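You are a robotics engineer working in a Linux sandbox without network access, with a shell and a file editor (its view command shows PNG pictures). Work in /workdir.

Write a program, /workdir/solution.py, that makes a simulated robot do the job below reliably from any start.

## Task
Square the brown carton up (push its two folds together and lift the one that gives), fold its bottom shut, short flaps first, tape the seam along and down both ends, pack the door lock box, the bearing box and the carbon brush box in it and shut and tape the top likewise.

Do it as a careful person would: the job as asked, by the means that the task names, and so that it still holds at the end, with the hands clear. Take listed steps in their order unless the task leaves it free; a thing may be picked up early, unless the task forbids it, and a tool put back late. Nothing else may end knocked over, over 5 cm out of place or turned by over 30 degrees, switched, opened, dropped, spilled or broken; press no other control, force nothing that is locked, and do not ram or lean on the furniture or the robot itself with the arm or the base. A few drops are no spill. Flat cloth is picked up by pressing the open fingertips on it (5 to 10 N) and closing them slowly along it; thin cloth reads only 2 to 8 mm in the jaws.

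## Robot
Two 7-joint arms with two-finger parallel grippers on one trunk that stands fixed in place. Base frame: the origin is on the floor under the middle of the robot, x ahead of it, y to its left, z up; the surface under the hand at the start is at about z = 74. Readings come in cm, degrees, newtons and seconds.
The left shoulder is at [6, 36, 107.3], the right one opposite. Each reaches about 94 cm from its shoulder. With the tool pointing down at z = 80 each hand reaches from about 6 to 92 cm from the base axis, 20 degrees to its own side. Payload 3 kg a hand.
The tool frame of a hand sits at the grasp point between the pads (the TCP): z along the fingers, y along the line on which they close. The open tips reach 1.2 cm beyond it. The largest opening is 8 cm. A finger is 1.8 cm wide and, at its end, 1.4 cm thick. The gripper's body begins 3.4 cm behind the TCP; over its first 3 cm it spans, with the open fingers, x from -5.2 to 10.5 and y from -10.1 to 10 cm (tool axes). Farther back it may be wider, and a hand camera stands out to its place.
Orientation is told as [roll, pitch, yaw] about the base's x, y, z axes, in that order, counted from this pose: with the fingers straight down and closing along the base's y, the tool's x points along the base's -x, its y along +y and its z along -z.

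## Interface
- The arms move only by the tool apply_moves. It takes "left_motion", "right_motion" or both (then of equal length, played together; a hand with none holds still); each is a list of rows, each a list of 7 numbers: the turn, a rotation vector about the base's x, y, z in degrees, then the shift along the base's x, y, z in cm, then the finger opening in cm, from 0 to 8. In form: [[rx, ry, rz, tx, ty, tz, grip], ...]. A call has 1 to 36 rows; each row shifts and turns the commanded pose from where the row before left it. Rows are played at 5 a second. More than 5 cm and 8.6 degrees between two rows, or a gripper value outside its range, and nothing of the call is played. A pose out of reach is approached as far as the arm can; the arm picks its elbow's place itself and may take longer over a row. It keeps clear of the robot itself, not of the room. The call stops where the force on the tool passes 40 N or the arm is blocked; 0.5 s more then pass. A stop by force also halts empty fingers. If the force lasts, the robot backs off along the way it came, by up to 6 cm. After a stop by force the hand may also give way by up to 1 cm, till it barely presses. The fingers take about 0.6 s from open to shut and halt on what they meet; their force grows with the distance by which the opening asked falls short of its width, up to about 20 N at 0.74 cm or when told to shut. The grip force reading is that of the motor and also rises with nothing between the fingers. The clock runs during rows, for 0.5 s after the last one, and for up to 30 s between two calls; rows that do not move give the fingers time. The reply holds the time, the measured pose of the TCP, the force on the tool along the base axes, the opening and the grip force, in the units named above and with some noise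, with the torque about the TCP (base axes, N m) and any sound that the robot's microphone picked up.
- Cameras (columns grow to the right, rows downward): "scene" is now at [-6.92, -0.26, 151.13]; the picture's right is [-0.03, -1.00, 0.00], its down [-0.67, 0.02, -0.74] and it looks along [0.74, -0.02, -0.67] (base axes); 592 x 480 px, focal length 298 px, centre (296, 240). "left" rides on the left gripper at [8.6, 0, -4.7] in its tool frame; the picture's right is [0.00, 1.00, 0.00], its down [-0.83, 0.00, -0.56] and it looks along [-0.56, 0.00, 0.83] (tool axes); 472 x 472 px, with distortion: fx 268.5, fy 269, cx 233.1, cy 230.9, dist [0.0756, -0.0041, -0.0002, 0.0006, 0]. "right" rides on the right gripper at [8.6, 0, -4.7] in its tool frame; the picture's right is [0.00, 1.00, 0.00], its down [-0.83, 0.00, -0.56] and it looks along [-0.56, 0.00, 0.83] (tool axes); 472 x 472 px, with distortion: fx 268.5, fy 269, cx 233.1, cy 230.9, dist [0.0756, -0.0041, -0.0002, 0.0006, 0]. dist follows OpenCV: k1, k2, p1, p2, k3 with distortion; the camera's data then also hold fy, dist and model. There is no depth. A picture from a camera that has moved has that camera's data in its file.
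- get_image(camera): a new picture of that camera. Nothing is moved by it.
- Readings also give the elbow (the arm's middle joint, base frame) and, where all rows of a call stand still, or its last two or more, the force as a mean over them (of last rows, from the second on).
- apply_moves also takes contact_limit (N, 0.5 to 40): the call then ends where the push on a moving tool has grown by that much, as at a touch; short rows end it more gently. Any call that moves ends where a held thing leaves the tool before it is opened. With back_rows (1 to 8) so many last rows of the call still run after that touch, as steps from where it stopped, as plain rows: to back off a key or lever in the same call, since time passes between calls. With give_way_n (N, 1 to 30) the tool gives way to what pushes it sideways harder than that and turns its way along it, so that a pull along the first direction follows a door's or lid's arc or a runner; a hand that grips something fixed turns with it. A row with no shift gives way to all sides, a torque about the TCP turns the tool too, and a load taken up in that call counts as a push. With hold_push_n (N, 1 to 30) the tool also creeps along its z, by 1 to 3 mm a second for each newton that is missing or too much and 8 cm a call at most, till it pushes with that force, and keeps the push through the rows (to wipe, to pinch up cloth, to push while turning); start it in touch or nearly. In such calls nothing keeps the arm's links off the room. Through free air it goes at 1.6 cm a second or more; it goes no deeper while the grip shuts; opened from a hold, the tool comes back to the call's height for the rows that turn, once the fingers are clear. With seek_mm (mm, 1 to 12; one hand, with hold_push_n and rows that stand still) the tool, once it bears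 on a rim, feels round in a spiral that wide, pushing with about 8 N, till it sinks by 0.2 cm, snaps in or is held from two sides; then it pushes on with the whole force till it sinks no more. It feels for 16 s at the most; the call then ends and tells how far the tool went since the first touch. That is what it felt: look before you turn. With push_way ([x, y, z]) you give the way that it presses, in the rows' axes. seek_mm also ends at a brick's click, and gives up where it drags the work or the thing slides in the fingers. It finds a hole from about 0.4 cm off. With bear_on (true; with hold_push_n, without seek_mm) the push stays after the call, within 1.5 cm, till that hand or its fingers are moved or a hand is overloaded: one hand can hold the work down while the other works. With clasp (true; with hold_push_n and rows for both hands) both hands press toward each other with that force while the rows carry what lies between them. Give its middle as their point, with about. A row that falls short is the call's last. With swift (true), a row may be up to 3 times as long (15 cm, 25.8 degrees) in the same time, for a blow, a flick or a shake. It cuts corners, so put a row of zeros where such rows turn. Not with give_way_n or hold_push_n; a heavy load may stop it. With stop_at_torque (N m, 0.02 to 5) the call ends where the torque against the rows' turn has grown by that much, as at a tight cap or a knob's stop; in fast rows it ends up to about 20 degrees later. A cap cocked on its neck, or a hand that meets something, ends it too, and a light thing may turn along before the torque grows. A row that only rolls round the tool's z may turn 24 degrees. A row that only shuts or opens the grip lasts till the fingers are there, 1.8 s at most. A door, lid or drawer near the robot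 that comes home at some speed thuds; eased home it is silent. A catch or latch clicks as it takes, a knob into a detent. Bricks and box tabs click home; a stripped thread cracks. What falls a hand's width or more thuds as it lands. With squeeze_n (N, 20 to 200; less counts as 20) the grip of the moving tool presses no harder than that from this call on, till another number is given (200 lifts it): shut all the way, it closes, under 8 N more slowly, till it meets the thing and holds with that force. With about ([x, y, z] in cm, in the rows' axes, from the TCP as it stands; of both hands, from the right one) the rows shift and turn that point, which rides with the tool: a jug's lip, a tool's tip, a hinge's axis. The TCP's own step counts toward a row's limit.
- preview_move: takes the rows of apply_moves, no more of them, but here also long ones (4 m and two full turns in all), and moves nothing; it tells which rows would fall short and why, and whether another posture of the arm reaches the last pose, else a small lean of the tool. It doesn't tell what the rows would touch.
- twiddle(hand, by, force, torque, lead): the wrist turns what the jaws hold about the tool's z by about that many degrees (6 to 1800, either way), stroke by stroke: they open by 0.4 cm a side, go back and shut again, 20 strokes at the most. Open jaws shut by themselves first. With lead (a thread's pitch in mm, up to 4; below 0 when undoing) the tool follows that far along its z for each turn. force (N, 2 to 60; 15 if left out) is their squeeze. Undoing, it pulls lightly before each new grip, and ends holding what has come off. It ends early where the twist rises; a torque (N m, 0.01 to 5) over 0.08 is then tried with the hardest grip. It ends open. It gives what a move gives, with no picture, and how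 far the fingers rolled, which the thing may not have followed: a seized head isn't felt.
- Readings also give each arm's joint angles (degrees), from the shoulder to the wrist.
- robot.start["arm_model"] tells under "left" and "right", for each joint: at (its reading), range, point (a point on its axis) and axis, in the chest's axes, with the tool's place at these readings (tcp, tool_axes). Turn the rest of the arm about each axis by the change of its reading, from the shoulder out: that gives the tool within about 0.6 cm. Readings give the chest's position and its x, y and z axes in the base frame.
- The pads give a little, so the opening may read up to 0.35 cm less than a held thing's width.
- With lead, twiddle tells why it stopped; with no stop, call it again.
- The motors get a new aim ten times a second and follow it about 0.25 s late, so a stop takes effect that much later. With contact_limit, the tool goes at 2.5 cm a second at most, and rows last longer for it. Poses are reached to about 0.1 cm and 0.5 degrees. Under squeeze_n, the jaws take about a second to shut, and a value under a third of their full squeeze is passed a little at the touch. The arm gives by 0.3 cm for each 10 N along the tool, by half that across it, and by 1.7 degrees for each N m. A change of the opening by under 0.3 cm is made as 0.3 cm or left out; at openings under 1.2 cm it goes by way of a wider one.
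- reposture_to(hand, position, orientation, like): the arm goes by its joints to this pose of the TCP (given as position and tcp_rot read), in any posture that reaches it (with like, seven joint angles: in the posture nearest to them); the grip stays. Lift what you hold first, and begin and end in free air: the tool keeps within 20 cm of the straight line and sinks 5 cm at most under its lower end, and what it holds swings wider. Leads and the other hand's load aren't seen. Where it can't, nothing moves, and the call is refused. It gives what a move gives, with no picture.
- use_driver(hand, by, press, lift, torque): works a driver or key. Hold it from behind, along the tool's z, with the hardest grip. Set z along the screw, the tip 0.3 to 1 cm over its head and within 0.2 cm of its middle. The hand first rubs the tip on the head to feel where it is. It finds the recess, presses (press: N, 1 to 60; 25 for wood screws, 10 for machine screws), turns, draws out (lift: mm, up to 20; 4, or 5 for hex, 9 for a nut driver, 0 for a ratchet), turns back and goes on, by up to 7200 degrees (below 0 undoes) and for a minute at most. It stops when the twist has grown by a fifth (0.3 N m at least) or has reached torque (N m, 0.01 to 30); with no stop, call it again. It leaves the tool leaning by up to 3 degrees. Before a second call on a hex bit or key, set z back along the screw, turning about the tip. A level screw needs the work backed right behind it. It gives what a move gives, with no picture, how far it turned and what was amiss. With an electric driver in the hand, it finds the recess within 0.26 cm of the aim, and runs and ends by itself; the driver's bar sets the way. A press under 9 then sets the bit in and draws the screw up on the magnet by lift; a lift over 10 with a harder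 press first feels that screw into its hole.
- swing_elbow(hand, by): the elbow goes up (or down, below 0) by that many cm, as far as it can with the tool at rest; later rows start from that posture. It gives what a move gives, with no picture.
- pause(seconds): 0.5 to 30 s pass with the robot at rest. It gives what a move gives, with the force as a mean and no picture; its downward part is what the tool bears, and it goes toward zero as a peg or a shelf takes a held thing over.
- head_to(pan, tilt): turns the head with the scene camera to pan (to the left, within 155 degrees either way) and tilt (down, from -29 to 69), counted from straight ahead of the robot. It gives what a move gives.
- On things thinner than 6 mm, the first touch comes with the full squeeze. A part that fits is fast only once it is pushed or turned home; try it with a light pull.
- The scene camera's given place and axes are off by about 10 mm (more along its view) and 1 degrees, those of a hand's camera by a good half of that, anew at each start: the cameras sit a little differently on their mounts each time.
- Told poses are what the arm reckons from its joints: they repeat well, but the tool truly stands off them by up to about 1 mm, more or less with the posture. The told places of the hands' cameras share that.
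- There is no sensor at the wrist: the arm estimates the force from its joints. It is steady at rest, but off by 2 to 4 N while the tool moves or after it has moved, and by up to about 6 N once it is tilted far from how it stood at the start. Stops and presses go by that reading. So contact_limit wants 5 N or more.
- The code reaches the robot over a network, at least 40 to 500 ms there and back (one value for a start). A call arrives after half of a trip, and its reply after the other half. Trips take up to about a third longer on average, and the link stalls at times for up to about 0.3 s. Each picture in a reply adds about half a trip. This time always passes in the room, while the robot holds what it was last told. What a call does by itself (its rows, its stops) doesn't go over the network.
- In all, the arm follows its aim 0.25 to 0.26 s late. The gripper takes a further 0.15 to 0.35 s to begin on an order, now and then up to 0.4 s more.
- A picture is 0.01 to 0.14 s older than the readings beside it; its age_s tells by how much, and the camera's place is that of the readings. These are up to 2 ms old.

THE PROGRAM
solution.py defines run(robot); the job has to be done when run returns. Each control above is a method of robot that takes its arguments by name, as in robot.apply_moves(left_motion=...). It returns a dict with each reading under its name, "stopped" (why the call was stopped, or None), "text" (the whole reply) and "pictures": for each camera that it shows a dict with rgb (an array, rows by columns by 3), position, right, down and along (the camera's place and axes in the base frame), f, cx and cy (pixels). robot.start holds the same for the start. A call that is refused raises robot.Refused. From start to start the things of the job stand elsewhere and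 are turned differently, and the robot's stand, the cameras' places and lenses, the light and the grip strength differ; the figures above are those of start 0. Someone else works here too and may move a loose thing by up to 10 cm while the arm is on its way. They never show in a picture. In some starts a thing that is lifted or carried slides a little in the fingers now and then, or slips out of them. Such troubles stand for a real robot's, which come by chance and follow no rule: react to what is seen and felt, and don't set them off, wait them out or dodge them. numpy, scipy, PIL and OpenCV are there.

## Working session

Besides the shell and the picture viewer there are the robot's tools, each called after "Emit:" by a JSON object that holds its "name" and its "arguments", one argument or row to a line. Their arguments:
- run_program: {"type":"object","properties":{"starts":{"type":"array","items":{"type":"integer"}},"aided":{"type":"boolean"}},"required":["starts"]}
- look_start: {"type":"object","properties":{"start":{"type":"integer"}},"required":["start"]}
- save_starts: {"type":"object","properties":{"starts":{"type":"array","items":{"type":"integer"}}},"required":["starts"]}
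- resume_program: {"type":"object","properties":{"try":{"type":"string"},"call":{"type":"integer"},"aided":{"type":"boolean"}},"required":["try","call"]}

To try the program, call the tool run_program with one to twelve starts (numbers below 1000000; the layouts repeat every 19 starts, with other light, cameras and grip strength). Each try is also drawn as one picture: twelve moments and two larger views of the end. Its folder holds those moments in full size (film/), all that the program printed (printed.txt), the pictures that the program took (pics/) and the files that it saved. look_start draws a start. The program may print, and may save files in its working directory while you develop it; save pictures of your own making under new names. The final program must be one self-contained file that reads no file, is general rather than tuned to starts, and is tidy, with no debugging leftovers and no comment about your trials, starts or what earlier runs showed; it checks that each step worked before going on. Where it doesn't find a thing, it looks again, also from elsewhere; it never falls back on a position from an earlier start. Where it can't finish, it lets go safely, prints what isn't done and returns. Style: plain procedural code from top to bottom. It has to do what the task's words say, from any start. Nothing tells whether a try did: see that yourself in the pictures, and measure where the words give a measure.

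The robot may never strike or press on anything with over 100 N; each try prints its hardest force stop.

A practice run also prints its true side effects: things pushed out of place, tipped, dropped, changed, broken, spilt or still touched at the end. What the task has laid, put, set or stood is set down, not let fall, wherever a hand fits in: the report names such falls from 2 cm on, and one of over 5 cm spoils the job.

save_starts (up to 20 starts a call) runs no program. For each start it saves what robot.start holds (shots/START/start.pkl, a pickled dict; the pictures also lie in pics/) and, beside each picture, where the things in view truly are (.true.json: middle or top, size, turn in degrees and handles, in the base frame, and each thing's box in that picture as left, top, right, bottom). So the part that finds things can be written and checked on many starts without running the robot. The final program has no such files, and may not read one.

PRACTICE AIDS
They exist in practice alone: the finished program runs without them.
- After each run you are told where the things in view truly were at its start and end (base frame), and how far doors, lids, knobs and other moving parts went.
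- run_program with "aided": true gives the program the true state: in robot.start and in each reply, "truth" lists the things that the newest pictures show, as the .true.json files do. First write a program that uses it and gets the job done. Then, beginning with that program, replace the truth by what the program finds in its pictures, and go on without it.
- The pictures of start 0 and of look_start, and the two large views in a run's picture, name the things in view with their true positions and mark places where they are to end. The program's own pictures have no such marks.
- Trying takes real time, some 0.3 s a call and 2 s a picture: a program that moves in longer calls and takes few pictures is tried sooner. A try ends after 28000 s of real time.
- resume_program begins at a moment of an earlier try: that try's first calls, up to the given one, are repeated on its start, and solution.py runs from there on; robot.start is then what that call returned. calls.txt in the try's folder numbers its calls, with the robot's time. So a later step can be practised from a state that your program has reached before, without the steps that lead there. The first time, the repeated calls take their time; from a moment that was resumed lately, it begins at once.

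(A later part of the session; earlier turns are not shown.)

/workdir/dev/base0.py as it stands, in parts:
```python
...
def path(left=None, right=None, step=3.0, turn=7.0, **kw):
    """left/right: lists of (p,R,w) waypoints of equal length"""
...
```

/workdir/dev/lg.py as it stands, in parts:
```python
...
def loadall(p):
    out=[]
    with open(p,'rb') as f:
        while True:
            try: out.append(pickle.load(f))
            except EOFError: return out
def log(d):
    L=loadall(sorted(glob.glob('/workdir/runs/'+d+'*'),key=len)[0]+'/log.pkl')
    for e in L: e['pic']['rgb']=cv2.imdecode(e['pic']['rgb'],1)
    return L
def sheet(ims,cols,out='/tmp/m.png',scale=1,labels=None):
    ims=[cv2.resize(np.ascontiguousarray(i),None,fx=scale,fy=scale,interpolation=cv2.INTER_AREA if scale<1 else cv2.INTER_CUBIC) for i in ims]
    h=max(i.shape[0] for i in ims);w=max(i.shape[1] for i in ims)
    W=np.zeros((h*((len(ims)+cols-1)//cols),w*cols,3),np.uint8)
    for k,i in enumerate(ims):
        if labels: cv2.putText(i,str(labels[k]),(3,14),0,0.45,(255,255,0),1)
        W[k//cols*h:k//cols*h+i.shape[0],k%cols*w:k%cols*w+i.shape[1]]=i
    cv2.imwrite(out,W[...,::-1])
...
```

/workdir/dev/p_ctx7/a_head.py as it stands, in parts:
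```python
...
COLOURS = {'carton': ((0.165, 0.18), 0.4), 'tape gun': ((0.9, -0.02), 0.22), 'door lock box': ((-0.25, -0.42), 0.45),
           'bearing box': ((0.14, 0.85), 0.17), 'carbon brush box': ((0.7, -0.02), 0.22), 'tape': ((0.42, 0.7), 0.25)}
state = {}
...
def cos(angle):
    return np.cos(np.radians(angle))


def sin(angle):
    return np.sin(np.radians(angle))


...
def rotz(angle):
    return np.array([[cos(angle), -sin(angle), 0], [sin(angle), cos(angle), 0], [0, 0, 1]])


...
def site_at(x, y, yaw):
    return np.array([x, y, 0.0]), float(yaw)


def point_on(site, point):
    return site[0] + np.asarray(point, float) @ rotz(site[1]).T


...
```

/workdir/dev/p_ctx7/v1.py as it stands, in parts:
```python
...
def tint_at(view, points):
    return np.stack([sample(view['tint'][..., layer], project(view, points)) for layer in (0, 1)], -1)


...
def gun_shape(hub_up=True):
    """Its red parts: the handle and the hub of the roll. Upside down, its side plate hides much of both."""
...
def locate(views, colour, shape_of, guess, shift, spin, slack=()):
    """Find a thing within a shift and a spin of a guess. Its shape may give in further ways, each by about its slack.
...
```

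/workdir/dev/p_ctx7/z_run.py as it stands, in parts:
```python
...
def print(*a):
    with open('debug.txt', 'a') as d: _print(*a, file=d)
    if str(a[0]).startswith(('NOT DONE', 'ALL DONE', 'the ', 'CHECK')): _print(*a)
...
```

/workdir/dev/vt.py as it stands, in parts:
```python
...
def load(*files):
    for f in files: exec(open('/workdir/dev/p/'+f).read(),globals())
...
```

```bash
cd /workdir/runs/088_start152; awk '/CHECK drop/{n++} n==3' debug.txt | grep -v 'see find tape' | cut -c1-250 | sed 's/| l \[[^|]*//' | head -70
```

```text
CHECK drop 2 0.44 [ 13.  -9. 107.] ([20.9, -13.5, 79.1], -177.0, 90)
the gun was dropped
      c583 apply t1512.6 | r [81.8, -23.3, 106.5] F[2, -2, -2] w2.89  
      c584 apply t1517.0 | r [81.8, -23.3, 106.5] F[2, -1, -4] w2.89  
dropped t1517 | r [81.8, -23.3, 106.5] F[2, -1, -4] w2.89 q[-18, 49, 21, 67, 64, 81, 58] 
   gun ([89.9, -28.2, 79.1], -177.0, 90, [68.0, 90.1], [[99.3, -27.7, 77.6]])
      c586 apply t1522.4 | r [76.5, -23.2, 103.9] F[1, 1, -2] w7.96  
      c588 apply t1526.0 | r [76.3, -23.1, 110.0] F[0, 1, -2] w7.96  
      c590 apply t1530.7 | r [74.5, -18.3, 115.4] F[1, 0, -1] w7.96  
      c592 apply t1538.3 | r [86.2, -40.8, 105.4] F[0, 0, -1] w7.96  
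      c594 apply t1545.1 | r [82.0, -27.6, 114.0] F[1, 1, -1] w7.96  
      c596 apply t1552.2 | r [88.2, -26.9, 100.2] F[0, -1, -2] w7.96  
the tape gun is not to be seen
      c598 apply t1556.9 | r [72.3, -19.8, 114.3] F[1, 1, -2] w7.96  
      c600 apply t1560.9 | r [73.9, -29.8, 114.3] F[3, 2, -3] w7.96  
  see find_roll tape [ 87.8 -29.1] -102.4 share 0.20 [] moved [ 6.1 -5.8]  
  see find_roll tape [ 86.  -28.1] -174.9 share 0.56 [] moved [ 4.3 -4.8]  
  see find_roll tape [ 85.6 -28. ] 3.9 share 0.31 [] moved [ 3.9 -4.7]  
      c602 apply t1572.6 | r [44.0, -44.9, 108.0] F[1, 1, -2] w7.96  
      c603 apply t1577.0 | r [44.0, -44.9, 108.0] F[1, 2, -3] w7.96  
      c604 apply t1578.7 | r [44.0, -44.9, 108.0] F[2, 2, -3] w7.96  
      c605 apply t1581.3 | r [44.0, -44.9, 108.0] F[2, 2, -3] w7.96  
      c606 apply t1584.1 | r [44.0, -44.9, 108.0] F[2, 2, -3] w7.96  
      c607 apply t1585.6 | r [44.0, -44.9, 108.0] F[2, 2, -3] w7.96  
      c608 apply t1589.9 | r [44.0, -44.9, 108.0] F[2, 1, -1] w7.96  
      c609 apply t1594.0 | r [86.0, -28.1, 95.4] F[1, -1, -2] w7.96  
      c610 apply t1600.0 | r [86.1, -28.1, 84.2] F[1, 0, 0] w7.96  stopped in row 24 (right hand): the force on the tool changed by as much as was asked; the commanded pose now lies on the row's line, as far
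      c611 apply t1602.4 | r [86.0, -28.1, 84.3] F[2, 1, 2] w5.42  
pinched t1602 | r [86.0, -28.1, 84.3] F[2, 1, 2] w5.42 q[5, 54, 1, 76, -2, 30, 1] 
   gun ([90.2, -27.9, 78.9], -176.0, 90, [67.6, 90.3], [[99.6, -27.3, 77.2]])
      c613 apply t1609.8 | r [71.8, -49.1, 84.0] F[-1, 2, -5] w5.42  
      c614 apply t1611.5 | r [71.9, -49.0, 83.2] F[1, 2, 2] w5.42  
tipped t1612 | r [71.9, -49.0, 83.2] F[1, 2, 2] w5.42 q[40, 54, -52, 116, -17, 2, 15] 
   gun ([76.5, -52.2, 79.3], 170.0, 49, [69.1, 89.6], [[85.9, -52.6, 78.2]])
      c616 apply t1614.8 | r [71.9, -49.0, 83.2] F[0, 4, -1] w8.0  
      c617 apply t1617.2 | r [70.3, -46.7, 94.8] F[0, 2, -3] w8.0  
toppled t1617 | r [70.3, -46.7, 94.8] F[0, 2, -3] w8.0 q[52, 37, -62, 123, -20, 12, 10] 
   gun ([75.6, -46.7, 76.9], 176.0, 0, [74.0, 79.8], [[85.1, -45.6, 76.9]])
      c619 apply t1621.3 | r [43.9, -44.9, 108.0] F[2, 0, -2] w8.0  
      c620 repos t1628.1 | r [43.9, -45.0, 108.0] F[1, 1, -2] w8.0  
   elbow right [125.8, 35.6, -143.2, 144.7, 22.1, 66.7, -32.3] [-38.1, -30.7, 22.7, 145.4, 12.4, 63.9, -24.2] [0.39, -27.61, 138.4] 1628.1
      c621 apply t1630.8 | r [64.9, -49.6, 104.5] F[3, 1, -1] w8.0  
      c623 repos t1634.2 | r [64.9, -49.7, 104.4] F[2, 1, -2] w8.0  
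   elbow right [-39.6, 12.3, 28.4, 108.4, -6.7, 60.8, 4.7] [-14.3, 10.9, 1.3, 108.5, -0.2, 60.4, 0.2] [19.71, -39.3, 136.8] 1634.2
      c624 apply t1636.8 | r [72.6, -47.4, 87.1] F[0, 0, -2] w0.94  
      c625 apply t1638.3 | r [72.6, -47.4, 82.2] F[0, 1, -1] w0.94  
      c626 apply t1640.9 | r [72.6, -47.5, 81.2] F[0, 1, -1] w0.94  stopped in row 8 (right hand): the force on the tool changed by as much as was asked; the commanded pose now lies on the row's line, as far 
      c627 apply t1643.7 | r [65.6, -51.4, 81.2] F[5, 4, 6] w0.97  
      c628 apply t1645.3 | r [65.3, -51.4, 85.6] F[1, 1, -1] w0.94  
      c629 apply t1647.6 | r [64.6, -49.3, 104.6] F[1, 0, -2] w8.0  
      c631 apply t1651.8 | r [73.8, -49.7, 85.1] F[0, 1, 0] w4.99  
      c632 apply t1653.1 | r [73.8, -49.7, 79.1] F[1, 1, -2] w4.99  
      c633 apply t1655.3 | r [73.7, -49.7, 76.3] F[-2, 1, 5] w4.99  
      c634 apply t1657.3 | r [73.8, -49.7, 76.3] F[-1, 1, 5] w2.22  
      c635 pause t1658.7 | r [73.8, -49.7, 76.3] F[-1, 1, 5] w2.22  
      c636 apply t1663.5 | r [63.6, -57.2, 76.3] F[3, 3, 4] w2.18  
      c637 apply t1667.1 | r [63.5, -57.2, 88.1] F[0, 1, -3] w4.99 thud, thud 
      c638 apply t1669.7 | r [70.2, -56.4, 104.5] F[1, 2, -2] w8.0  
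      c640 apply t1673.0 | r [67.9, -55.7, 110.0] F[2, 1, -2] w8.0  
      c642 apply t1678.1 | r [43.6, -44.3, 115.4] F[1, 1, 0] w8.0  
      c644 apply t1685.1 | r [30.6, -52.0, 115.5] F[1, 2, 0] w8.0  
      c646 apply t1690.6 | r [29.1, -45.8, 121.0] F[0, 0, -1] w8.0  
      c648 apply t1696.9 | r [27.1, -52.3, 107.2] F[0, 1, -1] w8.0  
the tape gun is not to be seen
      c650 apply t1702.0 | r [66.2, -51.5, 114.3] F[1, 0, -1] w8.0  
      c652 apply t1705.9 | r [62.8, -61.1, 114.3] F[2, 2, -2] w8.0  
  see find_roll tape [ 91.1 -45.9] 4.7 share 0.11 [] moved [18.4 13.3]  
  see find_roll tape [ 65.4 -64.5] 154.1 share 0.01 [] moved [-7.3 -5.4]  
      c654 apply t1716.1 | r [77.0, -24.6, 113.2] F[0, 2, -1] w8.0  
      c656 apply t1719.9 | r [78.0, -37.9, 113.3] F[0, 1, -1] w8.0  
```

```bash
cd /workdir/runs/088_start152; awk '/CHECK drop/{n++} n==2' debug.txt | grep -v '^      c' | awk '!/see find tape/ || /share 0.[6-9]/' | cut -c1-200 | sed 's/| l \[[^|]*//' | head -90; cat ../../dev/lg.py
```

```text
CHECK drop 2 0.12 [  8. -16. 107.] ([25.3, -34.2, 76.7], -124.0, 176)
the gun was dropped
dropped t967 | r [75.2, -29.8, 107.0] F[1, -2, -1] w2.89 q[-6, 34, -7, 88, 79, 92, 40] 
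   gun ([92.6, -48.5, 76.7], -124.0, 176, [72.7, 80.8], [[99.3, -41.8, 76.1]])
  see find tape gun [ 96.2 -46.5] -123.3 share 0.95 [] moved [-0.7 -1.6] ERR [0.14 0.07] 0.7 
  see find tape gun [ 84.  -40.3] 45.1 share 0.67 [] moved [12.   8.7] ERR [9.32 9.46] 1.1 
  see find tape gun [ 83.1 -40.8] 46.7 share 0.60 [] moved [-0.9 -0.6] ERR [8.41 8.89] 2.7 
  see find tape gun [ 84.5 -39.4] 45.4 share 0.61 [] moved [1.4 1.4] ERR [ 9.76 10.34] 1.4 
  see find tape gun [ 83.4 -41.2] 44.5 share 0.79 [] moved [-1.1 -1.8] ERR [8.63 8.57] 0.5 
hanging t1047 | r [78.6, -55.1, 106.9] F[1, 1, -7] w2.18 q[-16, 41, 3, 58, -2, 81, -58] 
   gun ([72.9, -58.2, 107.2], -135.0, 179, [104.1, 110.4], [[80.7, -52.8, 107.1]])
turned t1057 | r [78.4, -55.0, 106.9] F[0, 1, -6] w2.18 q[-28, 43, 22, 58, -15, 82, -188] 
   gun ([84.8, -56.6, 107.1], 0.0, 179, [104.0, 110.2], [[75.4, -54.9, 107.0]])
swung t1062 | r [73.2, -59.0, 97.5] F[-1, 0, -4] w2.18 q[-62, 36, 42, 118, -20, -10, -194] 
   gun ([77.1, -60.7, 102.4], 0.0, 131, [88.9, 116.0], [[71.0, -59.0, 95.4]])
laid t1069 | r [63.3, -59.1, 76.6] F[2, 0, 2] w2.18 q[-48, 44, 25, 110, -32, 32, -181] 
   gun ([69.6, -60.7, 76.9], 0.0, 179, [73.6, 80.1], [[60.3, -59.0, 76.7]])
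   elbow right [-50.2, -33.7, 33.3, 144.6, 19.4, 65.9, -29.8] [-38.5, -30.6, 23.0, 145.1, 12.6, 64.2, -24.1] [0.48, -27.49, 138.4] 1082.2
  see find tape gun [ 68.  -58.8] -0.4 share 0.79 [] moved [-4.7  0.3] ERR [2.03 0.18] -0.4 
hanging t1111 | r [78.4, -55.1, 107.3] F[1, 0, -6] w2.18 q[-40, 49, 47, 57, -34, 86, -181] 
   gun ([85.4, -56.8, 98.8], -1.0, 132, [85.4, 112.1], [[79.1, -55.0, 105.7]])
turned t1123 | r [78.4, -55.1, 107.2] F[1, 0, -5] w2.18 q[-27, 42, 22, 59, -14, 81, -9] 
   gun ([71.4, -53.3, 98.7], 180.0, 132, [85.3, 112.0], [[77.6, -55.0, 105.6]])
swung t1128 | r [73.0, -59.0, 99.8] F[-4, 4, 30] w2.22 q[-64, 34, 50, 120, 12, -13, -45] 
   gun ([75.6, -57.9, 89.0], -20.0, 79, [72.9, 105.0], [[73.8, -59.0, 98.2]])
a held thing slipped from the fingers
the tape gun is not to be seen
  see find_roll tape [ 87.5 -56.1] -57.8 share 0.24 [] moved [14.8  3.1]  
  see find_roll tape [ 84.8 -55.4] -125.5 share 0.22 [] moved [12.1  3.7]  
  see find_roll tape [ 84.8 -56.8] -25.3 share 0.58 [] moved [12.1  2.3]  
the tape gun is not to be seen
  see find_roll tape [ 91.1 -59.1] -14.9 share 0.21 [] moved [ 19.1 -10.1]  
  see find_roll tape [ 89.  -57.6] -17.2 share 0.37 [] moved [17.  -8.6]  
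  see find_roll tape [ 88.9 -57.3] -12.7 share 0.53 [] moved [16.9 -8.3]  
the tape gun is not to be seen
  see find_roll tape [ 95.7 -59.7] 150.8 share 0.29 [] moved [ 23.7 -10.7]  
  see find_roll tape [ 86.4 -56.3] -15.7 share 0.41 [] moved [14.4 -7.3]  
  see find_roll tape [ 86.4 -56. ] -11.3 share 0.52 [] moved [14.4 -7. ]  
the tape gun is not to be seen
  see find_roll tape [ 73.1 -50.4] 14.1 share 0.25 [] moved [ 1.1 -1.4]  
  see find_roll tape [ 72.2 -49.2] -15.1 share 0.62 [] moved [ 0.2 -0.2]  
  see find_roll tape [ 80.2 -53. ] -21.7 share 0.38 [] moved [ 8.2 -4. ]  
pinched t1381 | r [72.2, -49.2, 83.3] F[0, -1, 2] w5.38 q[-8, 36, -3, 113, 0, 11, 4] 
   gun ([68.7, -48.0, 78.8], -14.0, 90, [67.1, 90.5], [[59.7, -45.7, 76.8]])
tipped t1388 | r [72.0, -48.9, 82.9] F[1, 0, -5] w5.38 q[-59, 51, 47, 111, 25, 16, -30] 
   gun ([69.2, -45.0, 79.6], -30.0, 50, [68.6, 90.5], [[60.6, -41.4, 78.0]])
toppled t1392 | r [70.0, -50.9, 94.9] F[2, 0, -3] w8.0 q[-68, 35, 54, 116, 28, 27, -25] 
   gun ([66.1, -51.9, 76.9], -35.0, 0, [74.0, 79.8], [[57.4, -48.0, 76.9]])
   elbow right [-70.2, -44.2, 48.9, 143.2, 33.8, 72.9, -42.0] [-38.4, -30.4, 22.8, 145.1, 13.0, 64.0, -24.1] [0.58, -27.61, 138.4] 1398.6
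  see find tape gun [ 62.2 -51.2] -33.3 share 0.80 [] moved [-9.8 -2.2] ERR [0.06 0.13] 1.7 
  see find tape gun [ 65.3 -53.5] -34.7 share 0.74 [] moved [-6.7 -4.5] ERR [ 3.15 -2.13] 0.3 
   elbow right [-35.2, 20.0, 28.7, 98.4, -10.5, 64.3, 6.4] [-8.8, 17.8, -1.4, 98.6, 0.5, 63.6, -0.5] [23.3, -38.9, 134.9] 1405.2
  see find tape gun [ 72.5 -59. ] -11.8 share 0.92 [] moved [-0.2  0.2] ERR [-0.25  0.11] -0.8 
  see find tape gun [ 72.4 -58.9] -11.4 share 0.82 [] moved [-0.3  0.2] ERR [-0.35  0.2 ] -0.4 
   elbow left [91.7, 11.9, -62.0, 103.8, 18.0, 60.3, -31.3] [37.7, 6.0, -3.7, 104.2, 5.7, 58.5, -23.4] [15.42, 29.37, 137.9] 1440.5
  see fit carton [ 65.6 -14.1] -1.4 share 0.86 [ 0  0 -1 -3 -3] moved [-1.8  0.2] ERR [ 0.11 -0.  ] -0.4 batf=50 baw=93 fbof=90 ftf=50 lbof=90 ltf=89 lw=87 rtf=89 rw=87
  see fit carton [ 65.5 -14.1] -1.4 share 0.96 [ 0  0  5  4 -3] moved [-1.8  0.2] ERR [ 0.08 -0.  ] -0.4 batf=50 baw=93 fbof=90 ftf=50 lbof=90 ltf=89 lw=87 rtf=89 rw=87
tape [ 2.  5.  7. 40. 28. 24.  4.  7.  3. 16.  4.  9.  5.]
CHECK back 524 [-3.5  0.4  0. ] -1
  see fit carton [ 68.9 -14.6] -0.2 share 0.98 [ 0  0  4  4 -3] moved [-0.1 -0.1] ERR [-0.06 -0.01] -0.2 batf=50 baw=93 fbof=90 ftf=49 ltf=89 lw=87 rtf=89 rw=87
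  see fit carton [ 68.9 -14.6] -0.2 share 0.98 [ 0  0  4  4 -3] moved [-0.1 -0.1] ERR [-0.06 -0.01] -0.2 batf=50 baw=93 fbof=90 ftf=49 ltf=89 lw=87 rtf=89 rw=87
  see fit carton [ 69.  -14.7] -0.3 share 0.70 [ 0  0 -1 -2 -2] moved [ 0.  -0.1] ERR [-0.01 -0.11] -0.3 batf=90 baw=93 ftf=90 ltf=90 lw=87 rtf=90 rw=87
  see find tape gun [ 72.5 -59. ] -11.8 share 0.89 [] moved [-0. -0.] ERR [-0.26  0.1 ] -0.8 
  see find tape gun [ 72.4 -58.9] -11.2 share 0.81 [] moved [-0.1  0.1] ERR [-0.36  0.22] -0.2 
  see still_at tape gun [ 73. -59.] -11.6 share 0.77 [] moved [ 0.5 -0. ] ERR [0.19 0.1 ] -0.6 
  seat tape gun 0.843 0.997
import pickle,glob,cv2,numpy as np,sys
def loadall(p):
    out=[]
    with open(p,'rb') as f:
        while True:
            try: out.append(pickle.load(f))
            except EOFError: return out
def log(d):
    L=loadall(sorted(glob.glob('/workdir/runs/'+d+'*'),key=len)[0]+'/log.pkl')
    for e in L: e['pic']['rgb']=cv2.imdecode(e['pic']['rgb'],1)
    return L
def sheet(ims,cols,out='/tmp/m.png',scale=1,labels=None):
    ims=[cv2.resize(np.ascontiguousarray(i),None,fx=scale,fy=scale,interpolation=cv2.INTER_AREA if scale<1 else cv2.INTER_CUBIC) for i in ims]
    h=max(i.shape[0] for i in ims);w=max(i.shape[1] for i in ims)
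    W=np.zeros((h*((len(ims)+cols-1)//cols),w*cols,3),np.uint8)
    for k,i in enumerate(ims):
        if labels: cv2.putText(i,str(labels[k]),(3,14),0,0.45,(255,255,0),1)
        W[k//cols*h:k//cols*h+i.shape[0],k%cols*w:k%cols*w+i.shape[1]]=i
    cv2.imwrite(out,W[...,::-1])
if __name__=='__main__':
    ims=[];lab=[]
    for d in sys.argv[4:]:
        for i,e in enumerate(log(d)):
            if any(k in e['tag']+' '+e.get('shape','')+' '+e['cam'] for k in sys.argv[3].split(',')): ims.append(e['pic']['rgb']);lab.append(f"{d} {i} {e['tag']} {e.get('shape','')}")
    sheet(ims,int(sys.argv[1]),scale=float(sys.argv[2]),labels=lab)
```

```bash
cd /workdir/runs/088_start152; awk '/CHECK drop/{n++} n==3' debug.txt | grep -A3 -E 'c(621|629) ' | cut -c1-200; awk '/CHECK drop/{n++} n==2' debug.txt | sed -n '5,36p' | cut -c1-200 | sed 's/| l \[[^|]*//'; cd ../../dev; python - <<'E'
from lg import *
L=log('088_start152')
ims=[];lab=[]
for i,e in enumerate(L):
    g=e['truth'].get('red tape gun')
    if 'find_gun' in e['tag'] and g and abs(g['tilt']-90)>60 : ims.append(e['pic']['rgb']); lab.append(f"{i} {g['yaw']} {g['tilt']}")
print(lab)
sheet(ims,6,scale=0.55,labels=lab)
E
```

```text
      c621 apply t1630.8 | l [43.9, 35.1, 108.0] F[-1, -2, -1] w8.0 | r [64.9, -49.6, 104.5] F[3, 1, -1] w8.0  
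  see find tape gun [ 79.2 -45.2] -183.9 share 0.83 [] moved [7.2 3.8] ERR [-0.09  0.04] 0.1 
  see find tape gun [ 80.5 -45.2] -184.0 share 0.67 [] moved [8.5 3.8] ERR [ 1.17 -0.02] -0.0 
      c623 repos t1634.2 | l [43.9, 35.0, 108.0] F[-1, -2, -1] w8.0 | r [64.9, -49.7, 104.4] F[2, 1, -2] w8.0  
--
      c629 apply t1647.6 | l [43.9, 35.1, 108.0] F[-2, -2, 2] w8.0 | r [64.6, -49.3, 104.6] F[1, 0, -2] w8.0  
  see find tape gun [ 83.1 -51.1] 351.4 share 0.82 [] moved [11.1 -2.1] ERR [10.67 -1.5 ] -0.6 
  see find tape gun [ 83. -51.] 351.6 share 0.84 [] moved [11. -2.] ERR [10.55 -1.44] -0.4 
      c631 apply t1651.8 | l [43.9, 35.1, 108.0] F[-3, -1, 1] w8.0 | r [73.8, -49.7, 85.1] F[0, 1, 0] w4.99  
dropped t967 | r [75.2, -29.8, 107.0] F[1, -2, -1] w2.89 q[-6, 34, -7, 88, 79, 92, 40] 
   gun ([92.6, -48.5, 76.7], -124.0, 176, [72.7, 80.8], [[99.3, -41.8, 76.1]])
      c387 apply t972.3 | r [72.2, -28.8, 104.4] F[-1, 0, -2] w7.96  
  see find tape gun [ 94.4 -42.6] 57.4 share 0.17 [] moved [ 19.2 -12.8] ERR [-1.69  4.01] 1.4 
  see find tape gun [ 93.3 -43.2] 70.5 share 0.33 [] moved [ 18.2 -13.3] ERR [-2.71  3.42] 14.5 
      c389 apply t975.8 | r [69.7, -29.1, 110.0] F[1, 2, -1] w7.96  
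  see find tape gun [ 95.7 -46.8] -121.4 share 0.56 [] moved [ 20.5 -17. ] ERR [-0.41 -0.2 ] 2.6 
  see find tape gun [ 94.1 -48.8] -115.4 share 0.39 [] moved [ 18.9 -19. ] ERR [-1.93 -2.23] 8.6 
      c391 apply t981.2 | r [80.8, -37.4, 111.5] F[0, 2, -2] w7.96  
  see find tape gun [ 96.9 -44.9] -121.8 share 0.58 [] moved [1.3 1.9] ERR [0.85 1.68] 2.2 
  see find tape gun [ 96.2 -46.5] -123.6 share 0.36 [] moved [0.6 0.3] ERR [0.19 0.09] 0.4 
      c393 apply t987.9 | r [79.2, -55.2, 111.6] F[0, 2, -1] w7.96  
  see find tape gun [104.6 -34.2] -304.7 share 0.32 [] moved [ 7.7 10.7] ERR [ 8.56 12.42] -0.7 
  see find tape gun [ 96.2 -46.5] -123.3 share 0.95 [] moved [-0.7 -1.6] ERR [0.14 0.07] 0.7 
      c395 apply t994.7 | r [90.8, -51.8, 87.2] F[-1, 2, -1] w0.94  
      c396 apply t996.2 | r [90.9, -51.8, 82.3] F[0, 2, -1] w0.94  
      c397 apply t998.9 | r [90.9, -52.0, 81.4] F[-1, 2, 2] w0.94  stopped in row 8 (right hand): the force on the tool changed by as much as was asked; the c
      c398 apply t1004.8 | r [67.3, -54.0, 81.3] F[0, 1, 7] w0.94  
      c399 apply t1006.4 | r [67.2, -54.0, 85.9] F[-1, 0, -1] w0.94  
      c400 apply t1009.5 | r [67.1, -50.5, 104.5] F[0, 1, -2] w8.0  
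  see find tape gun [ 84.6 -40.1] 43.4 share 0.37 [] moved [12.6  8.9] ERR [9.84 9.65] -0.6 
  see find tape gun [ 84.  -40.3] 45.1 share 0.67 [] moved [12.   8.7] ERR [9.32 9.46] 1.1 
      c402 apply t1013.5 | r [76.8, -37.4, 109.9] F[0, 0, -2] w8.0  
  see find tape gun [ 82.  -42.4] 43.0 share 0.45 [] moved [-2.1 -2.1] ERR [7.22 7.32] -1.0 
  see find tape gun [ 83.1 -40.8] 46.7 share 0.60 [] moved [-0.9 -0.6] ERR [8.41 8.89] 2.7 
      c404 apply t1018.3 | r [74.9, -32.9, 115.5] F[0, 1, -2] w8.0  
  see find tape gun [ 82. -42.] 45.8 share 0.54 [] moved [-1.2 -1.2] ERR [7.24 7.73] 1.8 
  see find tape gun [ 84.5 -39.4] 45.4 share 0.61 [] moved [1.4 1.4] ERR [ 9.76 10.34] 1.4 
      c406 apply t1025.1 | r [76.0, -41.7, 115.4] F[0, 1, -1] w8.0  
  see find tape gun [ 82.  -42.6] 43.6 share 0.52 [] moved [-2.5 -3.2] ERR [7.26 7.09] -0.4 
  see find tape gun [ 83.4 -41.2] 44.5 share 0.79 [] moved [-1.1 -1.8] ERR [8.63 8.57] 0.5 
      c408 apply t1031.6 | r [76.7, -47.8, 85.2] F[0, 0, -2] w6.01  
['1 -11.0 0', '3 -11.0 0', '9 -152.0 176', '10 -152.0 176', '11 -168.0 176', '16 0.0 0', '17 -11.0 0', '22 -11.0 0', '28 -124.0 176', '29 -124.0 176', '30 -124.0 176', '31 -124.0 176', '32 -136.0 176', '33 -136.0 176', '34 -136.0 176', '35 -136.0 176', '40 0.0 176', '79 -35.0 0', '80 -11.0 0', '87 -11.0 0', '104 176.0 0', '105 172.0 0']
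```

View /tmp/m.png

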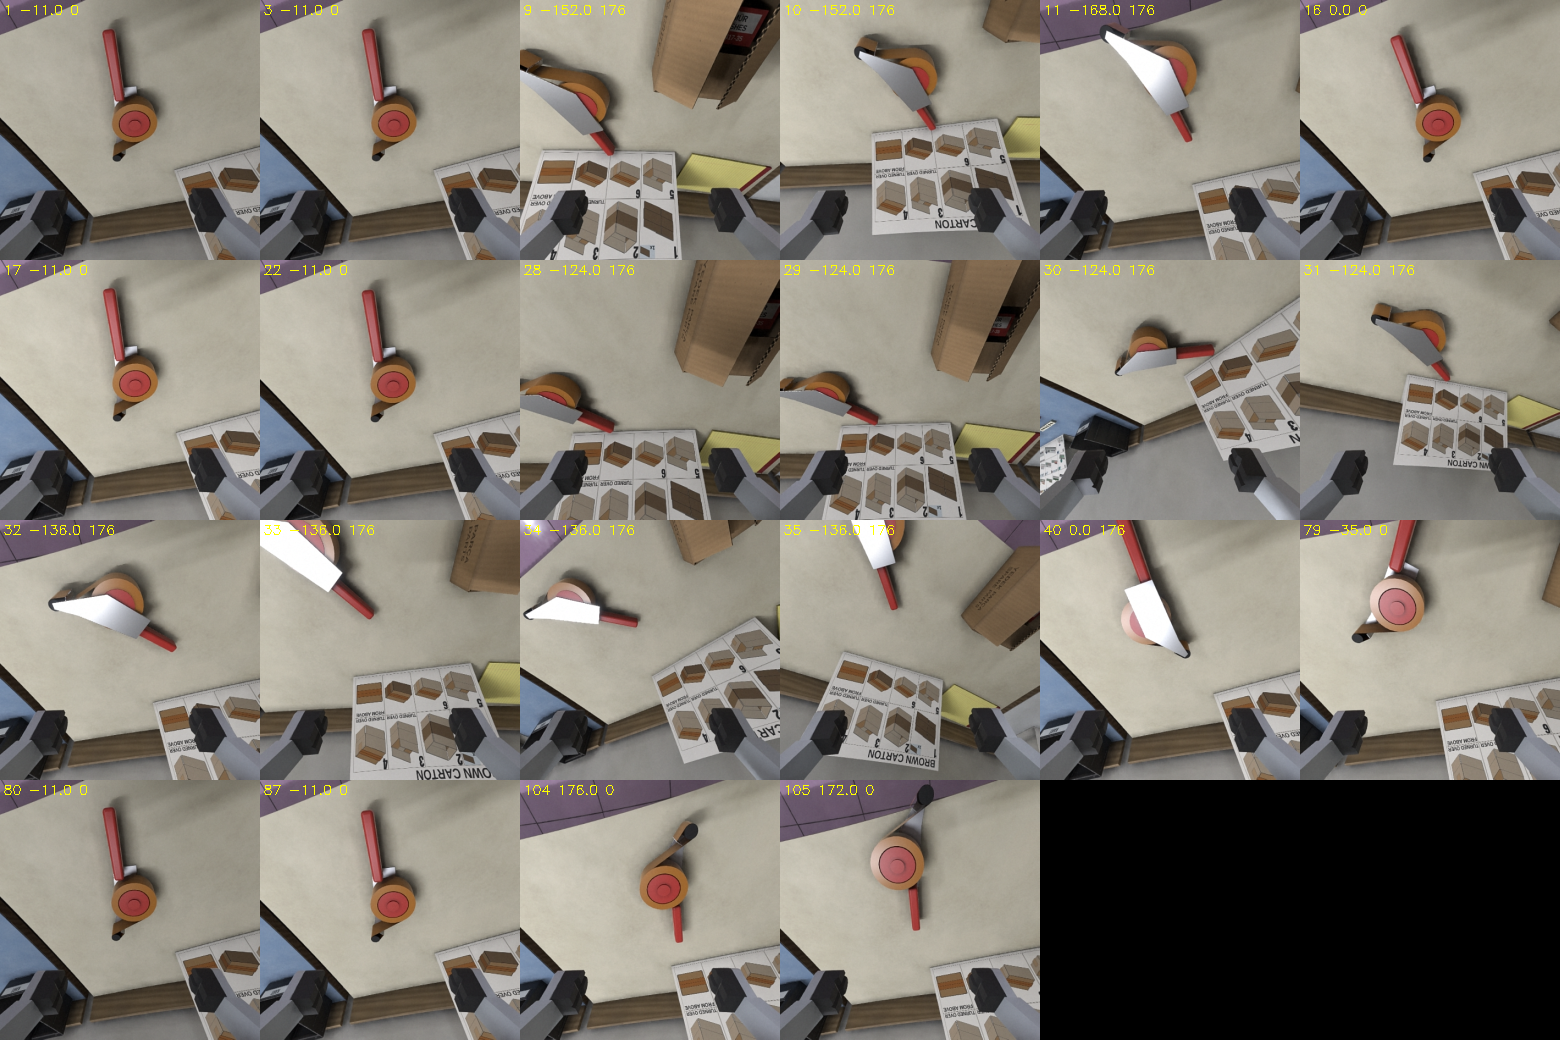

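```bash
cd /workdir/dev; cat > gunset.py <<'E'
import sys,glob,pickle,numpy as np,cv2
from lg import loadall
out=[]
for p in sorted(glob.glob('/workdir/runs/0[4-9]*/log.pkl')):
    try: L=loadall(p)
    except Exception as e: continue
    for i,e in enumerate(L):
        if 'find_gun' in e['tag'] and e['state'].get('table tint') and 'dist' in e['pic']:
            e['id']=p.split('/')[3]+':%d'%i; out.append(e)
pickle.dump(out,open('/tmp/gunset.pkl','wb'))
print(len(out), sum('red tape gun' in e['truth'] for e in out), sum(bool(e['truth']) for e in out))
import collections
print(collections.Counter((e['id'][:3], None if 'red tape gun' not in e['truth'] else round(e['truth']['red tape gun']['tilt']/90)) for e in out))
E
python gunset.py; python - <<'E'
import sys; sys.path.insert(0,'/workdir/dev')
from lg import *
L=log('088_start152')
for i,(r,c) in ((105,(150,215)),(79,(150,180)),(32,(135,225)),(34,(140,90)),(104,(195,260)),(1,(225,245))):
    e=L[i]; logs=np.log(cv2.GaussianBlur(e['pic']['rgb'].astype(np.float32),(0,0),0.7)+3); t=logs[...,:2]-logs[...,1:]-e['state']['table tint']['right']
    print(i,[np.round(t[r,c+d],2).tolist() for d in (-42,-35,-22,-10,0,10,22,35,42)])
E
```

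```text
764 453 541
Counter({('079', None): 60, ('074', None): 54, ('058', None): 43, ('083', None): 42, ('082', 1): 34, ('073', None): 31, ('078', None): 28, ('088', 1): 28, ('080', 0): 27, ('041', 0): 26, ('047', 0): 24, ('047', 2): 20, ('048', 1): 20, ('081', 0): 18, ('040', 0): 17, ('048', 0): 16, ('052', 1): 14, ('083', 1): 13, ('062', 2): 12, ('081', 2): 12, ('085', 0): 12, ('088', 2): 12, ('084', None): 11, ('088', 0): 10, ('054', 0): 9, ('056', 0): 9, ('046', 2): 8, ('049', 2): 8, ('063', 2): 8, ('088', None): 8, ('084', 1): 7, ('052', None): 6, ('053', 1): 6, ('054', 1): 6, ('055', 1): 6, ('056', 1): 6, ('057', 1): 6, ('077', None): 6, ('086', 0): 6, ('049', 1): 5, ('050', None): 5, ('051', 1): 5, ('061', 2): 5, ('080', 2): 5, ('081', None): 5, ('081', 1): 5, ('082', None): 4, ('040', 2): 3, ('043', 0): 3, ('046', 0): 3, ('053', 0): 3, ('057', 0): 3, ('084', 0): 3, ('055', 0): 2, ('062', 0): 2, ('063', 0): 2, ('080', None): 2, ('040', None): 1, ('044', 0): 1, ('045', 0): 1, ('047', None): 1, ('049', None): 1, ('061', None): 1, ('063', None): 1, ('075', None): 1, ('082', 0): 1, ('087', 0): 1})
105 [[0.09000000357627869, -0.03999999910593033], [0.36000001430511475, -0.05999999865889549], [0.44999998807907104, -0.12999999523162842], [0.49000000953674316, -0.11999999731779099], [0.5400000214576721, -0.11999999731779099], [0.5899999737739563, -0.11999999731779099], [0.6800000071525574, -0.10000000149011612], [0.33000001311302185, 0.4000000059604645], [0.3499999940395355, 0.44999998807907104]]
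79 [[0.09000000357627869, -0.05000000074505806], [0.30000001192092896, -0.12999999523162842], [0.38999998569488525, -0.14000000059604645], [0.4000000059604645, -0.11999999731779099], [0.4000000059604645, -0.11999999731779099], [0.47999998927116394, -0.11999999731779099], [0.5199999809265137, -0.10999999940395355], [0.25, 0.20000000298023224], [0.27000001072883606, 0.25]]
32 [[0.09000000357627869, -0.03999999910593033], [0.12999999523162842, -0.07000000029802322], [0.5699999928474426, -0.12999999523162842], [0.6700000166893005, -0.10999999940395355], [0.7099999785423279, -0.09000000357627869], [0.5899999737739563, 0.15000000596046448], [0.36000001430511475, 0.47999998927116394], [0.05000000074505806, 0.03999999910593033], [0.019999999552965164, 0.029999999329447746]]
34 [[0.11999999731779099, 0.019999999552965164], [0.14000000059604645, 0.029999999329447746], [0.03999999910593033, -0.10999999940395355], [0.25, -0.15000000596046448], [0.30000001192092896, -0.14000000059604645], [0.30000001192092896, -0.15000000596046448], [0.07000000029802322, -0.07000000029802322], [0.1599999964237213, 0.029999999329447746], [0.20999999344348907, 0.05999999865889549]]
104 [[0.2199999988079071, 0.20999999344348907], [0.3199999928474426, 0.36000001430511475], [0.7699999809265137, -0.07999999821186066], [0.8899999856948853, -0.07999999821186066], [0.8399999737739563, -0.07000000029802322], [0.8399999737739563, -0.05999999865889549], [0.9300000071525574, -0.05000000074505806], [0.3700000047683716, 0.6200000047683716], [0.3799999952316284, 0.6399999856948853]]
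1 [[0.11999999731779099, 0.10000000149011612], [0.3400000035762787, 0.4000000059604645], [0.7699999809265137, -0.09000000357627869], [0.8399999737739563, -0.10000000149011612], [0.8600000143051147, -0.07999999821186066], [0.8799999952316284, -0.07000000029802322], [0.9100000262260437, -0.07000000029802322], [0.3799999952316284, 0.6299999952316284], [0.019999999552965164, 0.019999999552965164]]
```

```bash
cd /workdir/dev; cat > gt.py <<'E'
import sys,pickle,numpy as np,cv2,multiprocessing as mp
cv2.setNumThreads(1)
rd=lambda n:open('/workdir/dev/p/'+n).read()
exec(rd('a_head.py')+rd('v1.py')+rd('v2.py'))
S=pickle.load(open('/tmp/gunset.pkl','rb'))
name=sys.argv[1]
if len(sys.argv)>2: COLOURS['tape gun']=eval(sys.argv[2])
def view_of(e):
    v=dict(e['pic'],hand='right'); v['rgb']=cv2.imdecode(v['rgb'],1)
    logs=np.log(cv2.GaussianBlur(v['rgb'].astype(np.float32),(0,0),0.7)+3); v['tint']=logs[...,:2]-logs[...,1:]
    state.update({k:e['state'][k] for k in ('mount','table tint')}); return v
def one(k):
    e=S[k]; v=view_of(e); g=e['truth'].get('red tape gun'); rng=np.random.default_rng(k)
    t=None
    if g and abs(g['tilt']-90)>75: t=(np.array(g['handles'][0])*[1,1,0]+rotz(g['yaw'])@X*5.8,g['yaw'],int(g['tilt']>90))
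    # the point looked at
    R=np.column_stack([v['right'],v['down'],v['along']]); d=R@np.array([0,-sin(10),cos(10)]); p=v['position']+d*(77-v['position'][2])/d[2]
    guess=site_at(p[0],p[1],0)
    res=[]
    for up in (True,False):
        sh=gun_shape(up); site,share,_=locate([v],'tape gun',lambda:sh,guess,15,180)
        pts=point_on(site,sh[6:].mean(axis=1)); hub=tint_at(v,pts)-state['table tint']['right']
        res.append((site,share,hub[:,0]))
    return k,e['id'],t,(None if not e['truth'] else g['tilt'] if g else -1),guess,res
if __name__=='__main__':
    ks=[k for k,e in enumerate(S) if k%2==0 or ('red tape gun' in e['truth'] and e['truth']['red tape gun']['tilt']>160) or e['id'].startswith('088')]
    with mp.Pool(2) as P: R=P.map(one,ks,chunksize=8)
    pickle.dump(R,open('/tmp/gt_%s.pkl'%name,'wb'))
E
export OMP_NUM_THREADS=1 OPENBLAS_NUM_THREADS=1; time python gt.py old; time python gt.py new '((0.55,-0.08),0.35)'
```

```text
real	3m40.250s
user	7m6.902s
sys	0m6.884s

real	3m48.096s
user	7m20.261s
sys	0m7.296s
```

```bash
cd /workdir/dev; cat > ge.py <<'E'
import sys,pickle,numpy as np,collections
wrap=lambda a,p=360:(a+p/2)%p-p/2
for name in sys.argv[1:]:
  R=pickle.load(open('/tmp/gt_%s.pkl'%name,'rb'))
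  for rule in (0,1):
    C=collections.Counter(); bad=[]; err=[]
    for k,id,t,tilt,guess,res in R:
        sc=[r[1]*((np.nan_to_num(r[2])>0.15).mean()>0.6 if rule else 1) for r in res]
        b=max((0,1),key=lambda k:sc[k]+0.06*(k==0)); site=res[b][0]; ok=sc[b]>0.68
        kind='unaided' if tilt is None else 'absent' if tilt==-1 else 'stand' if t is None else 'down' if t[2] else 'up'
        if not ok: C[kind,'rej']+=1; continue
        if kind=='unaided': C[kind,'acc']+=1; continue
        if t and np.linalg.norm(site[0]-t[0])<2.5 and abs(wrap(site[1]-t[1]))<8 and b==t[2]: C[kind,'right']+=1; err.append([*(site[0]-t[0])[:2],wrap(site[1]-t[1]),b])
        else: C[kind,'WRONG']+=1; bad.append((id,kind,tilt,b,np.round(sc,2).tolist(),t and (np.round(site[0]-t[0])[:2].tolist(),round(wrap(site[1]-t[1])))))
    err=np.array(err)
    print(name,'rule',rule,sorted(C.items())); print('  err up',np.abs(err[err[:,3]==0]).mean(0).round(2),'down',np.abs(err[err[:,3]==1]).mean(0).round(2))
    for b in bad: print('   ',b)
E
python ge.py old new
```

```text
old rule 0 [(('absent', 'rej'), 49), (('down', 'WRONG'), 8), (('down', 'rej'), 48), (('down', 'right'), 37), (('stand', 'rej'), 91), (('unaided', 'acc'), 92), (('unaided', 'rej'), 20), (('up', 'WRONG'), 3), (('up', 'rej'), 2), (('up', 'right'), 103)]
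  err up [0.2  0.08 0.38 0.  ] down [0.25 0.16 0.56 1.  ]
    ('047_start60:40', 'down', 176, 1, [0.55, 0.87], ([12.0, -7.0], -180))
    ('047_start60:42', 'down', 176, 1, [0.47, 0.91], ([13.0, -6.0], 180))
    ('047_start60:43', 'down', 176, 1, [0.51, 0.91], ([13.0, -6.0], 180))
    ('047_start60:44', 'down', 176, 1, [0.49, 0.91], ([13.0, -6.0], -180))
    ('047_start60:45', 'down', 176, 1, [0.51, 0.91], ([13.0, -6.0], -180))
    ('047_start60:47', 'down', 176, 1, [0.59, 0.91], ([13.0, -6.0], -180))
    ('057_start101:12', 'up', 0, 0, [0.8, 0.84], ([11.0, -1.0], 180))
    ('080_start158:12', 'up', 0, 0, [0.81, 0.75], ([10.0, 4.0], 180))
    ('080_start158:14', 'up', 0, 1, [0.67, 0.76], ([10.0, 0.0], -180))
    ('088_start152:10', 'down', 176, 1, [0.3, 0.78], ([13.0, 7.0], -179))
    ('088_start152:35', 'down', 176, 1, [0.61, 0.79], ([9.0, 9.0], -179))
old rule 1 [(('absent', 'rej'), 49), (('down', 'rej'), 56), (('down', 'right'), 37), (('stand', 'rej'), 91), (('unaided', 'acc'), 91), (('unaided', 'rej'), 21), (('up', 'rej'), 5), (('up', 'right'), 103)]
  err up [0.2  0.08 0.38 0.  ] down [0.25 0.16 0.56 1.  ]
new rule 0 [(('absent', 'rej'), 49), (('down', 'WRONG'), 8), (('down', 'rej'), 55), (('down', 'right'), 30), (('stand', 'WRONG'), 1), (('stand', 'rej'), 90), (('unaided', 'acc'), 88), (('unaided', 'rej'), 24), (('up', 'WRONG'), 1), (('up', 'rej'), 9), (('up', 'right'), 98)]
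  err up [0.22 0.07 0.31 0.  ] down [0.2  0.15 0.6  1.  ]
    ('047_start60:40', 'down', 176, 1, [0.54, 0.73], ([12.0, -7.0], -179))
    ('047_start60:42', 'down', 176, 1, [0.56, 0.79], ([13.0, -6.0], 180))
    ('047_start60:43', 'down', 176, 1, [0.55, 0.79], ([13.0, -6.0], 180))
    ('047_start60:44', 'down', 176, 1, [0.54, 0.78], ([13.0, -6.0], 180))
    ('047_start60:45', 'down', 176, 1, [0.57, 0.79], ([13.0, -6.0], 180))
    ('047_start60:47', 'down', 176, 1, [0.57, 0.77], ([13.0, -6.0], -179))
    ('061_start112:2', 'down', 176, 0, [0.69, 0.55], ([-0.0, -0.0], 4))
    ('080_start158:14', 'up', 0, 0, [0.71, 0.45], ([10.0, 0.0], 179))
    ('084_start151:0', 'stand', 90, 0, [0.7, 0.41], None)
    ('088_start152:40', 'down', 176, 0, [0.71, 0.65], ([-2.0, 0.0], -1))
new rule 1 [(('absent', 'rej'), 49), (('down', 'rej'), 63), (('down', 'right'), 30), (('stand', 'rej'), 91), (('unaided', 'acc'), 86), (('unaided', 'rej'), 26), (('up', 'rej'), 10), (('up', 'right'), 98)]
  err up [0.22 0.07 0.31 0.  ] down [0.2  0.15 0.6  1.  ]
```

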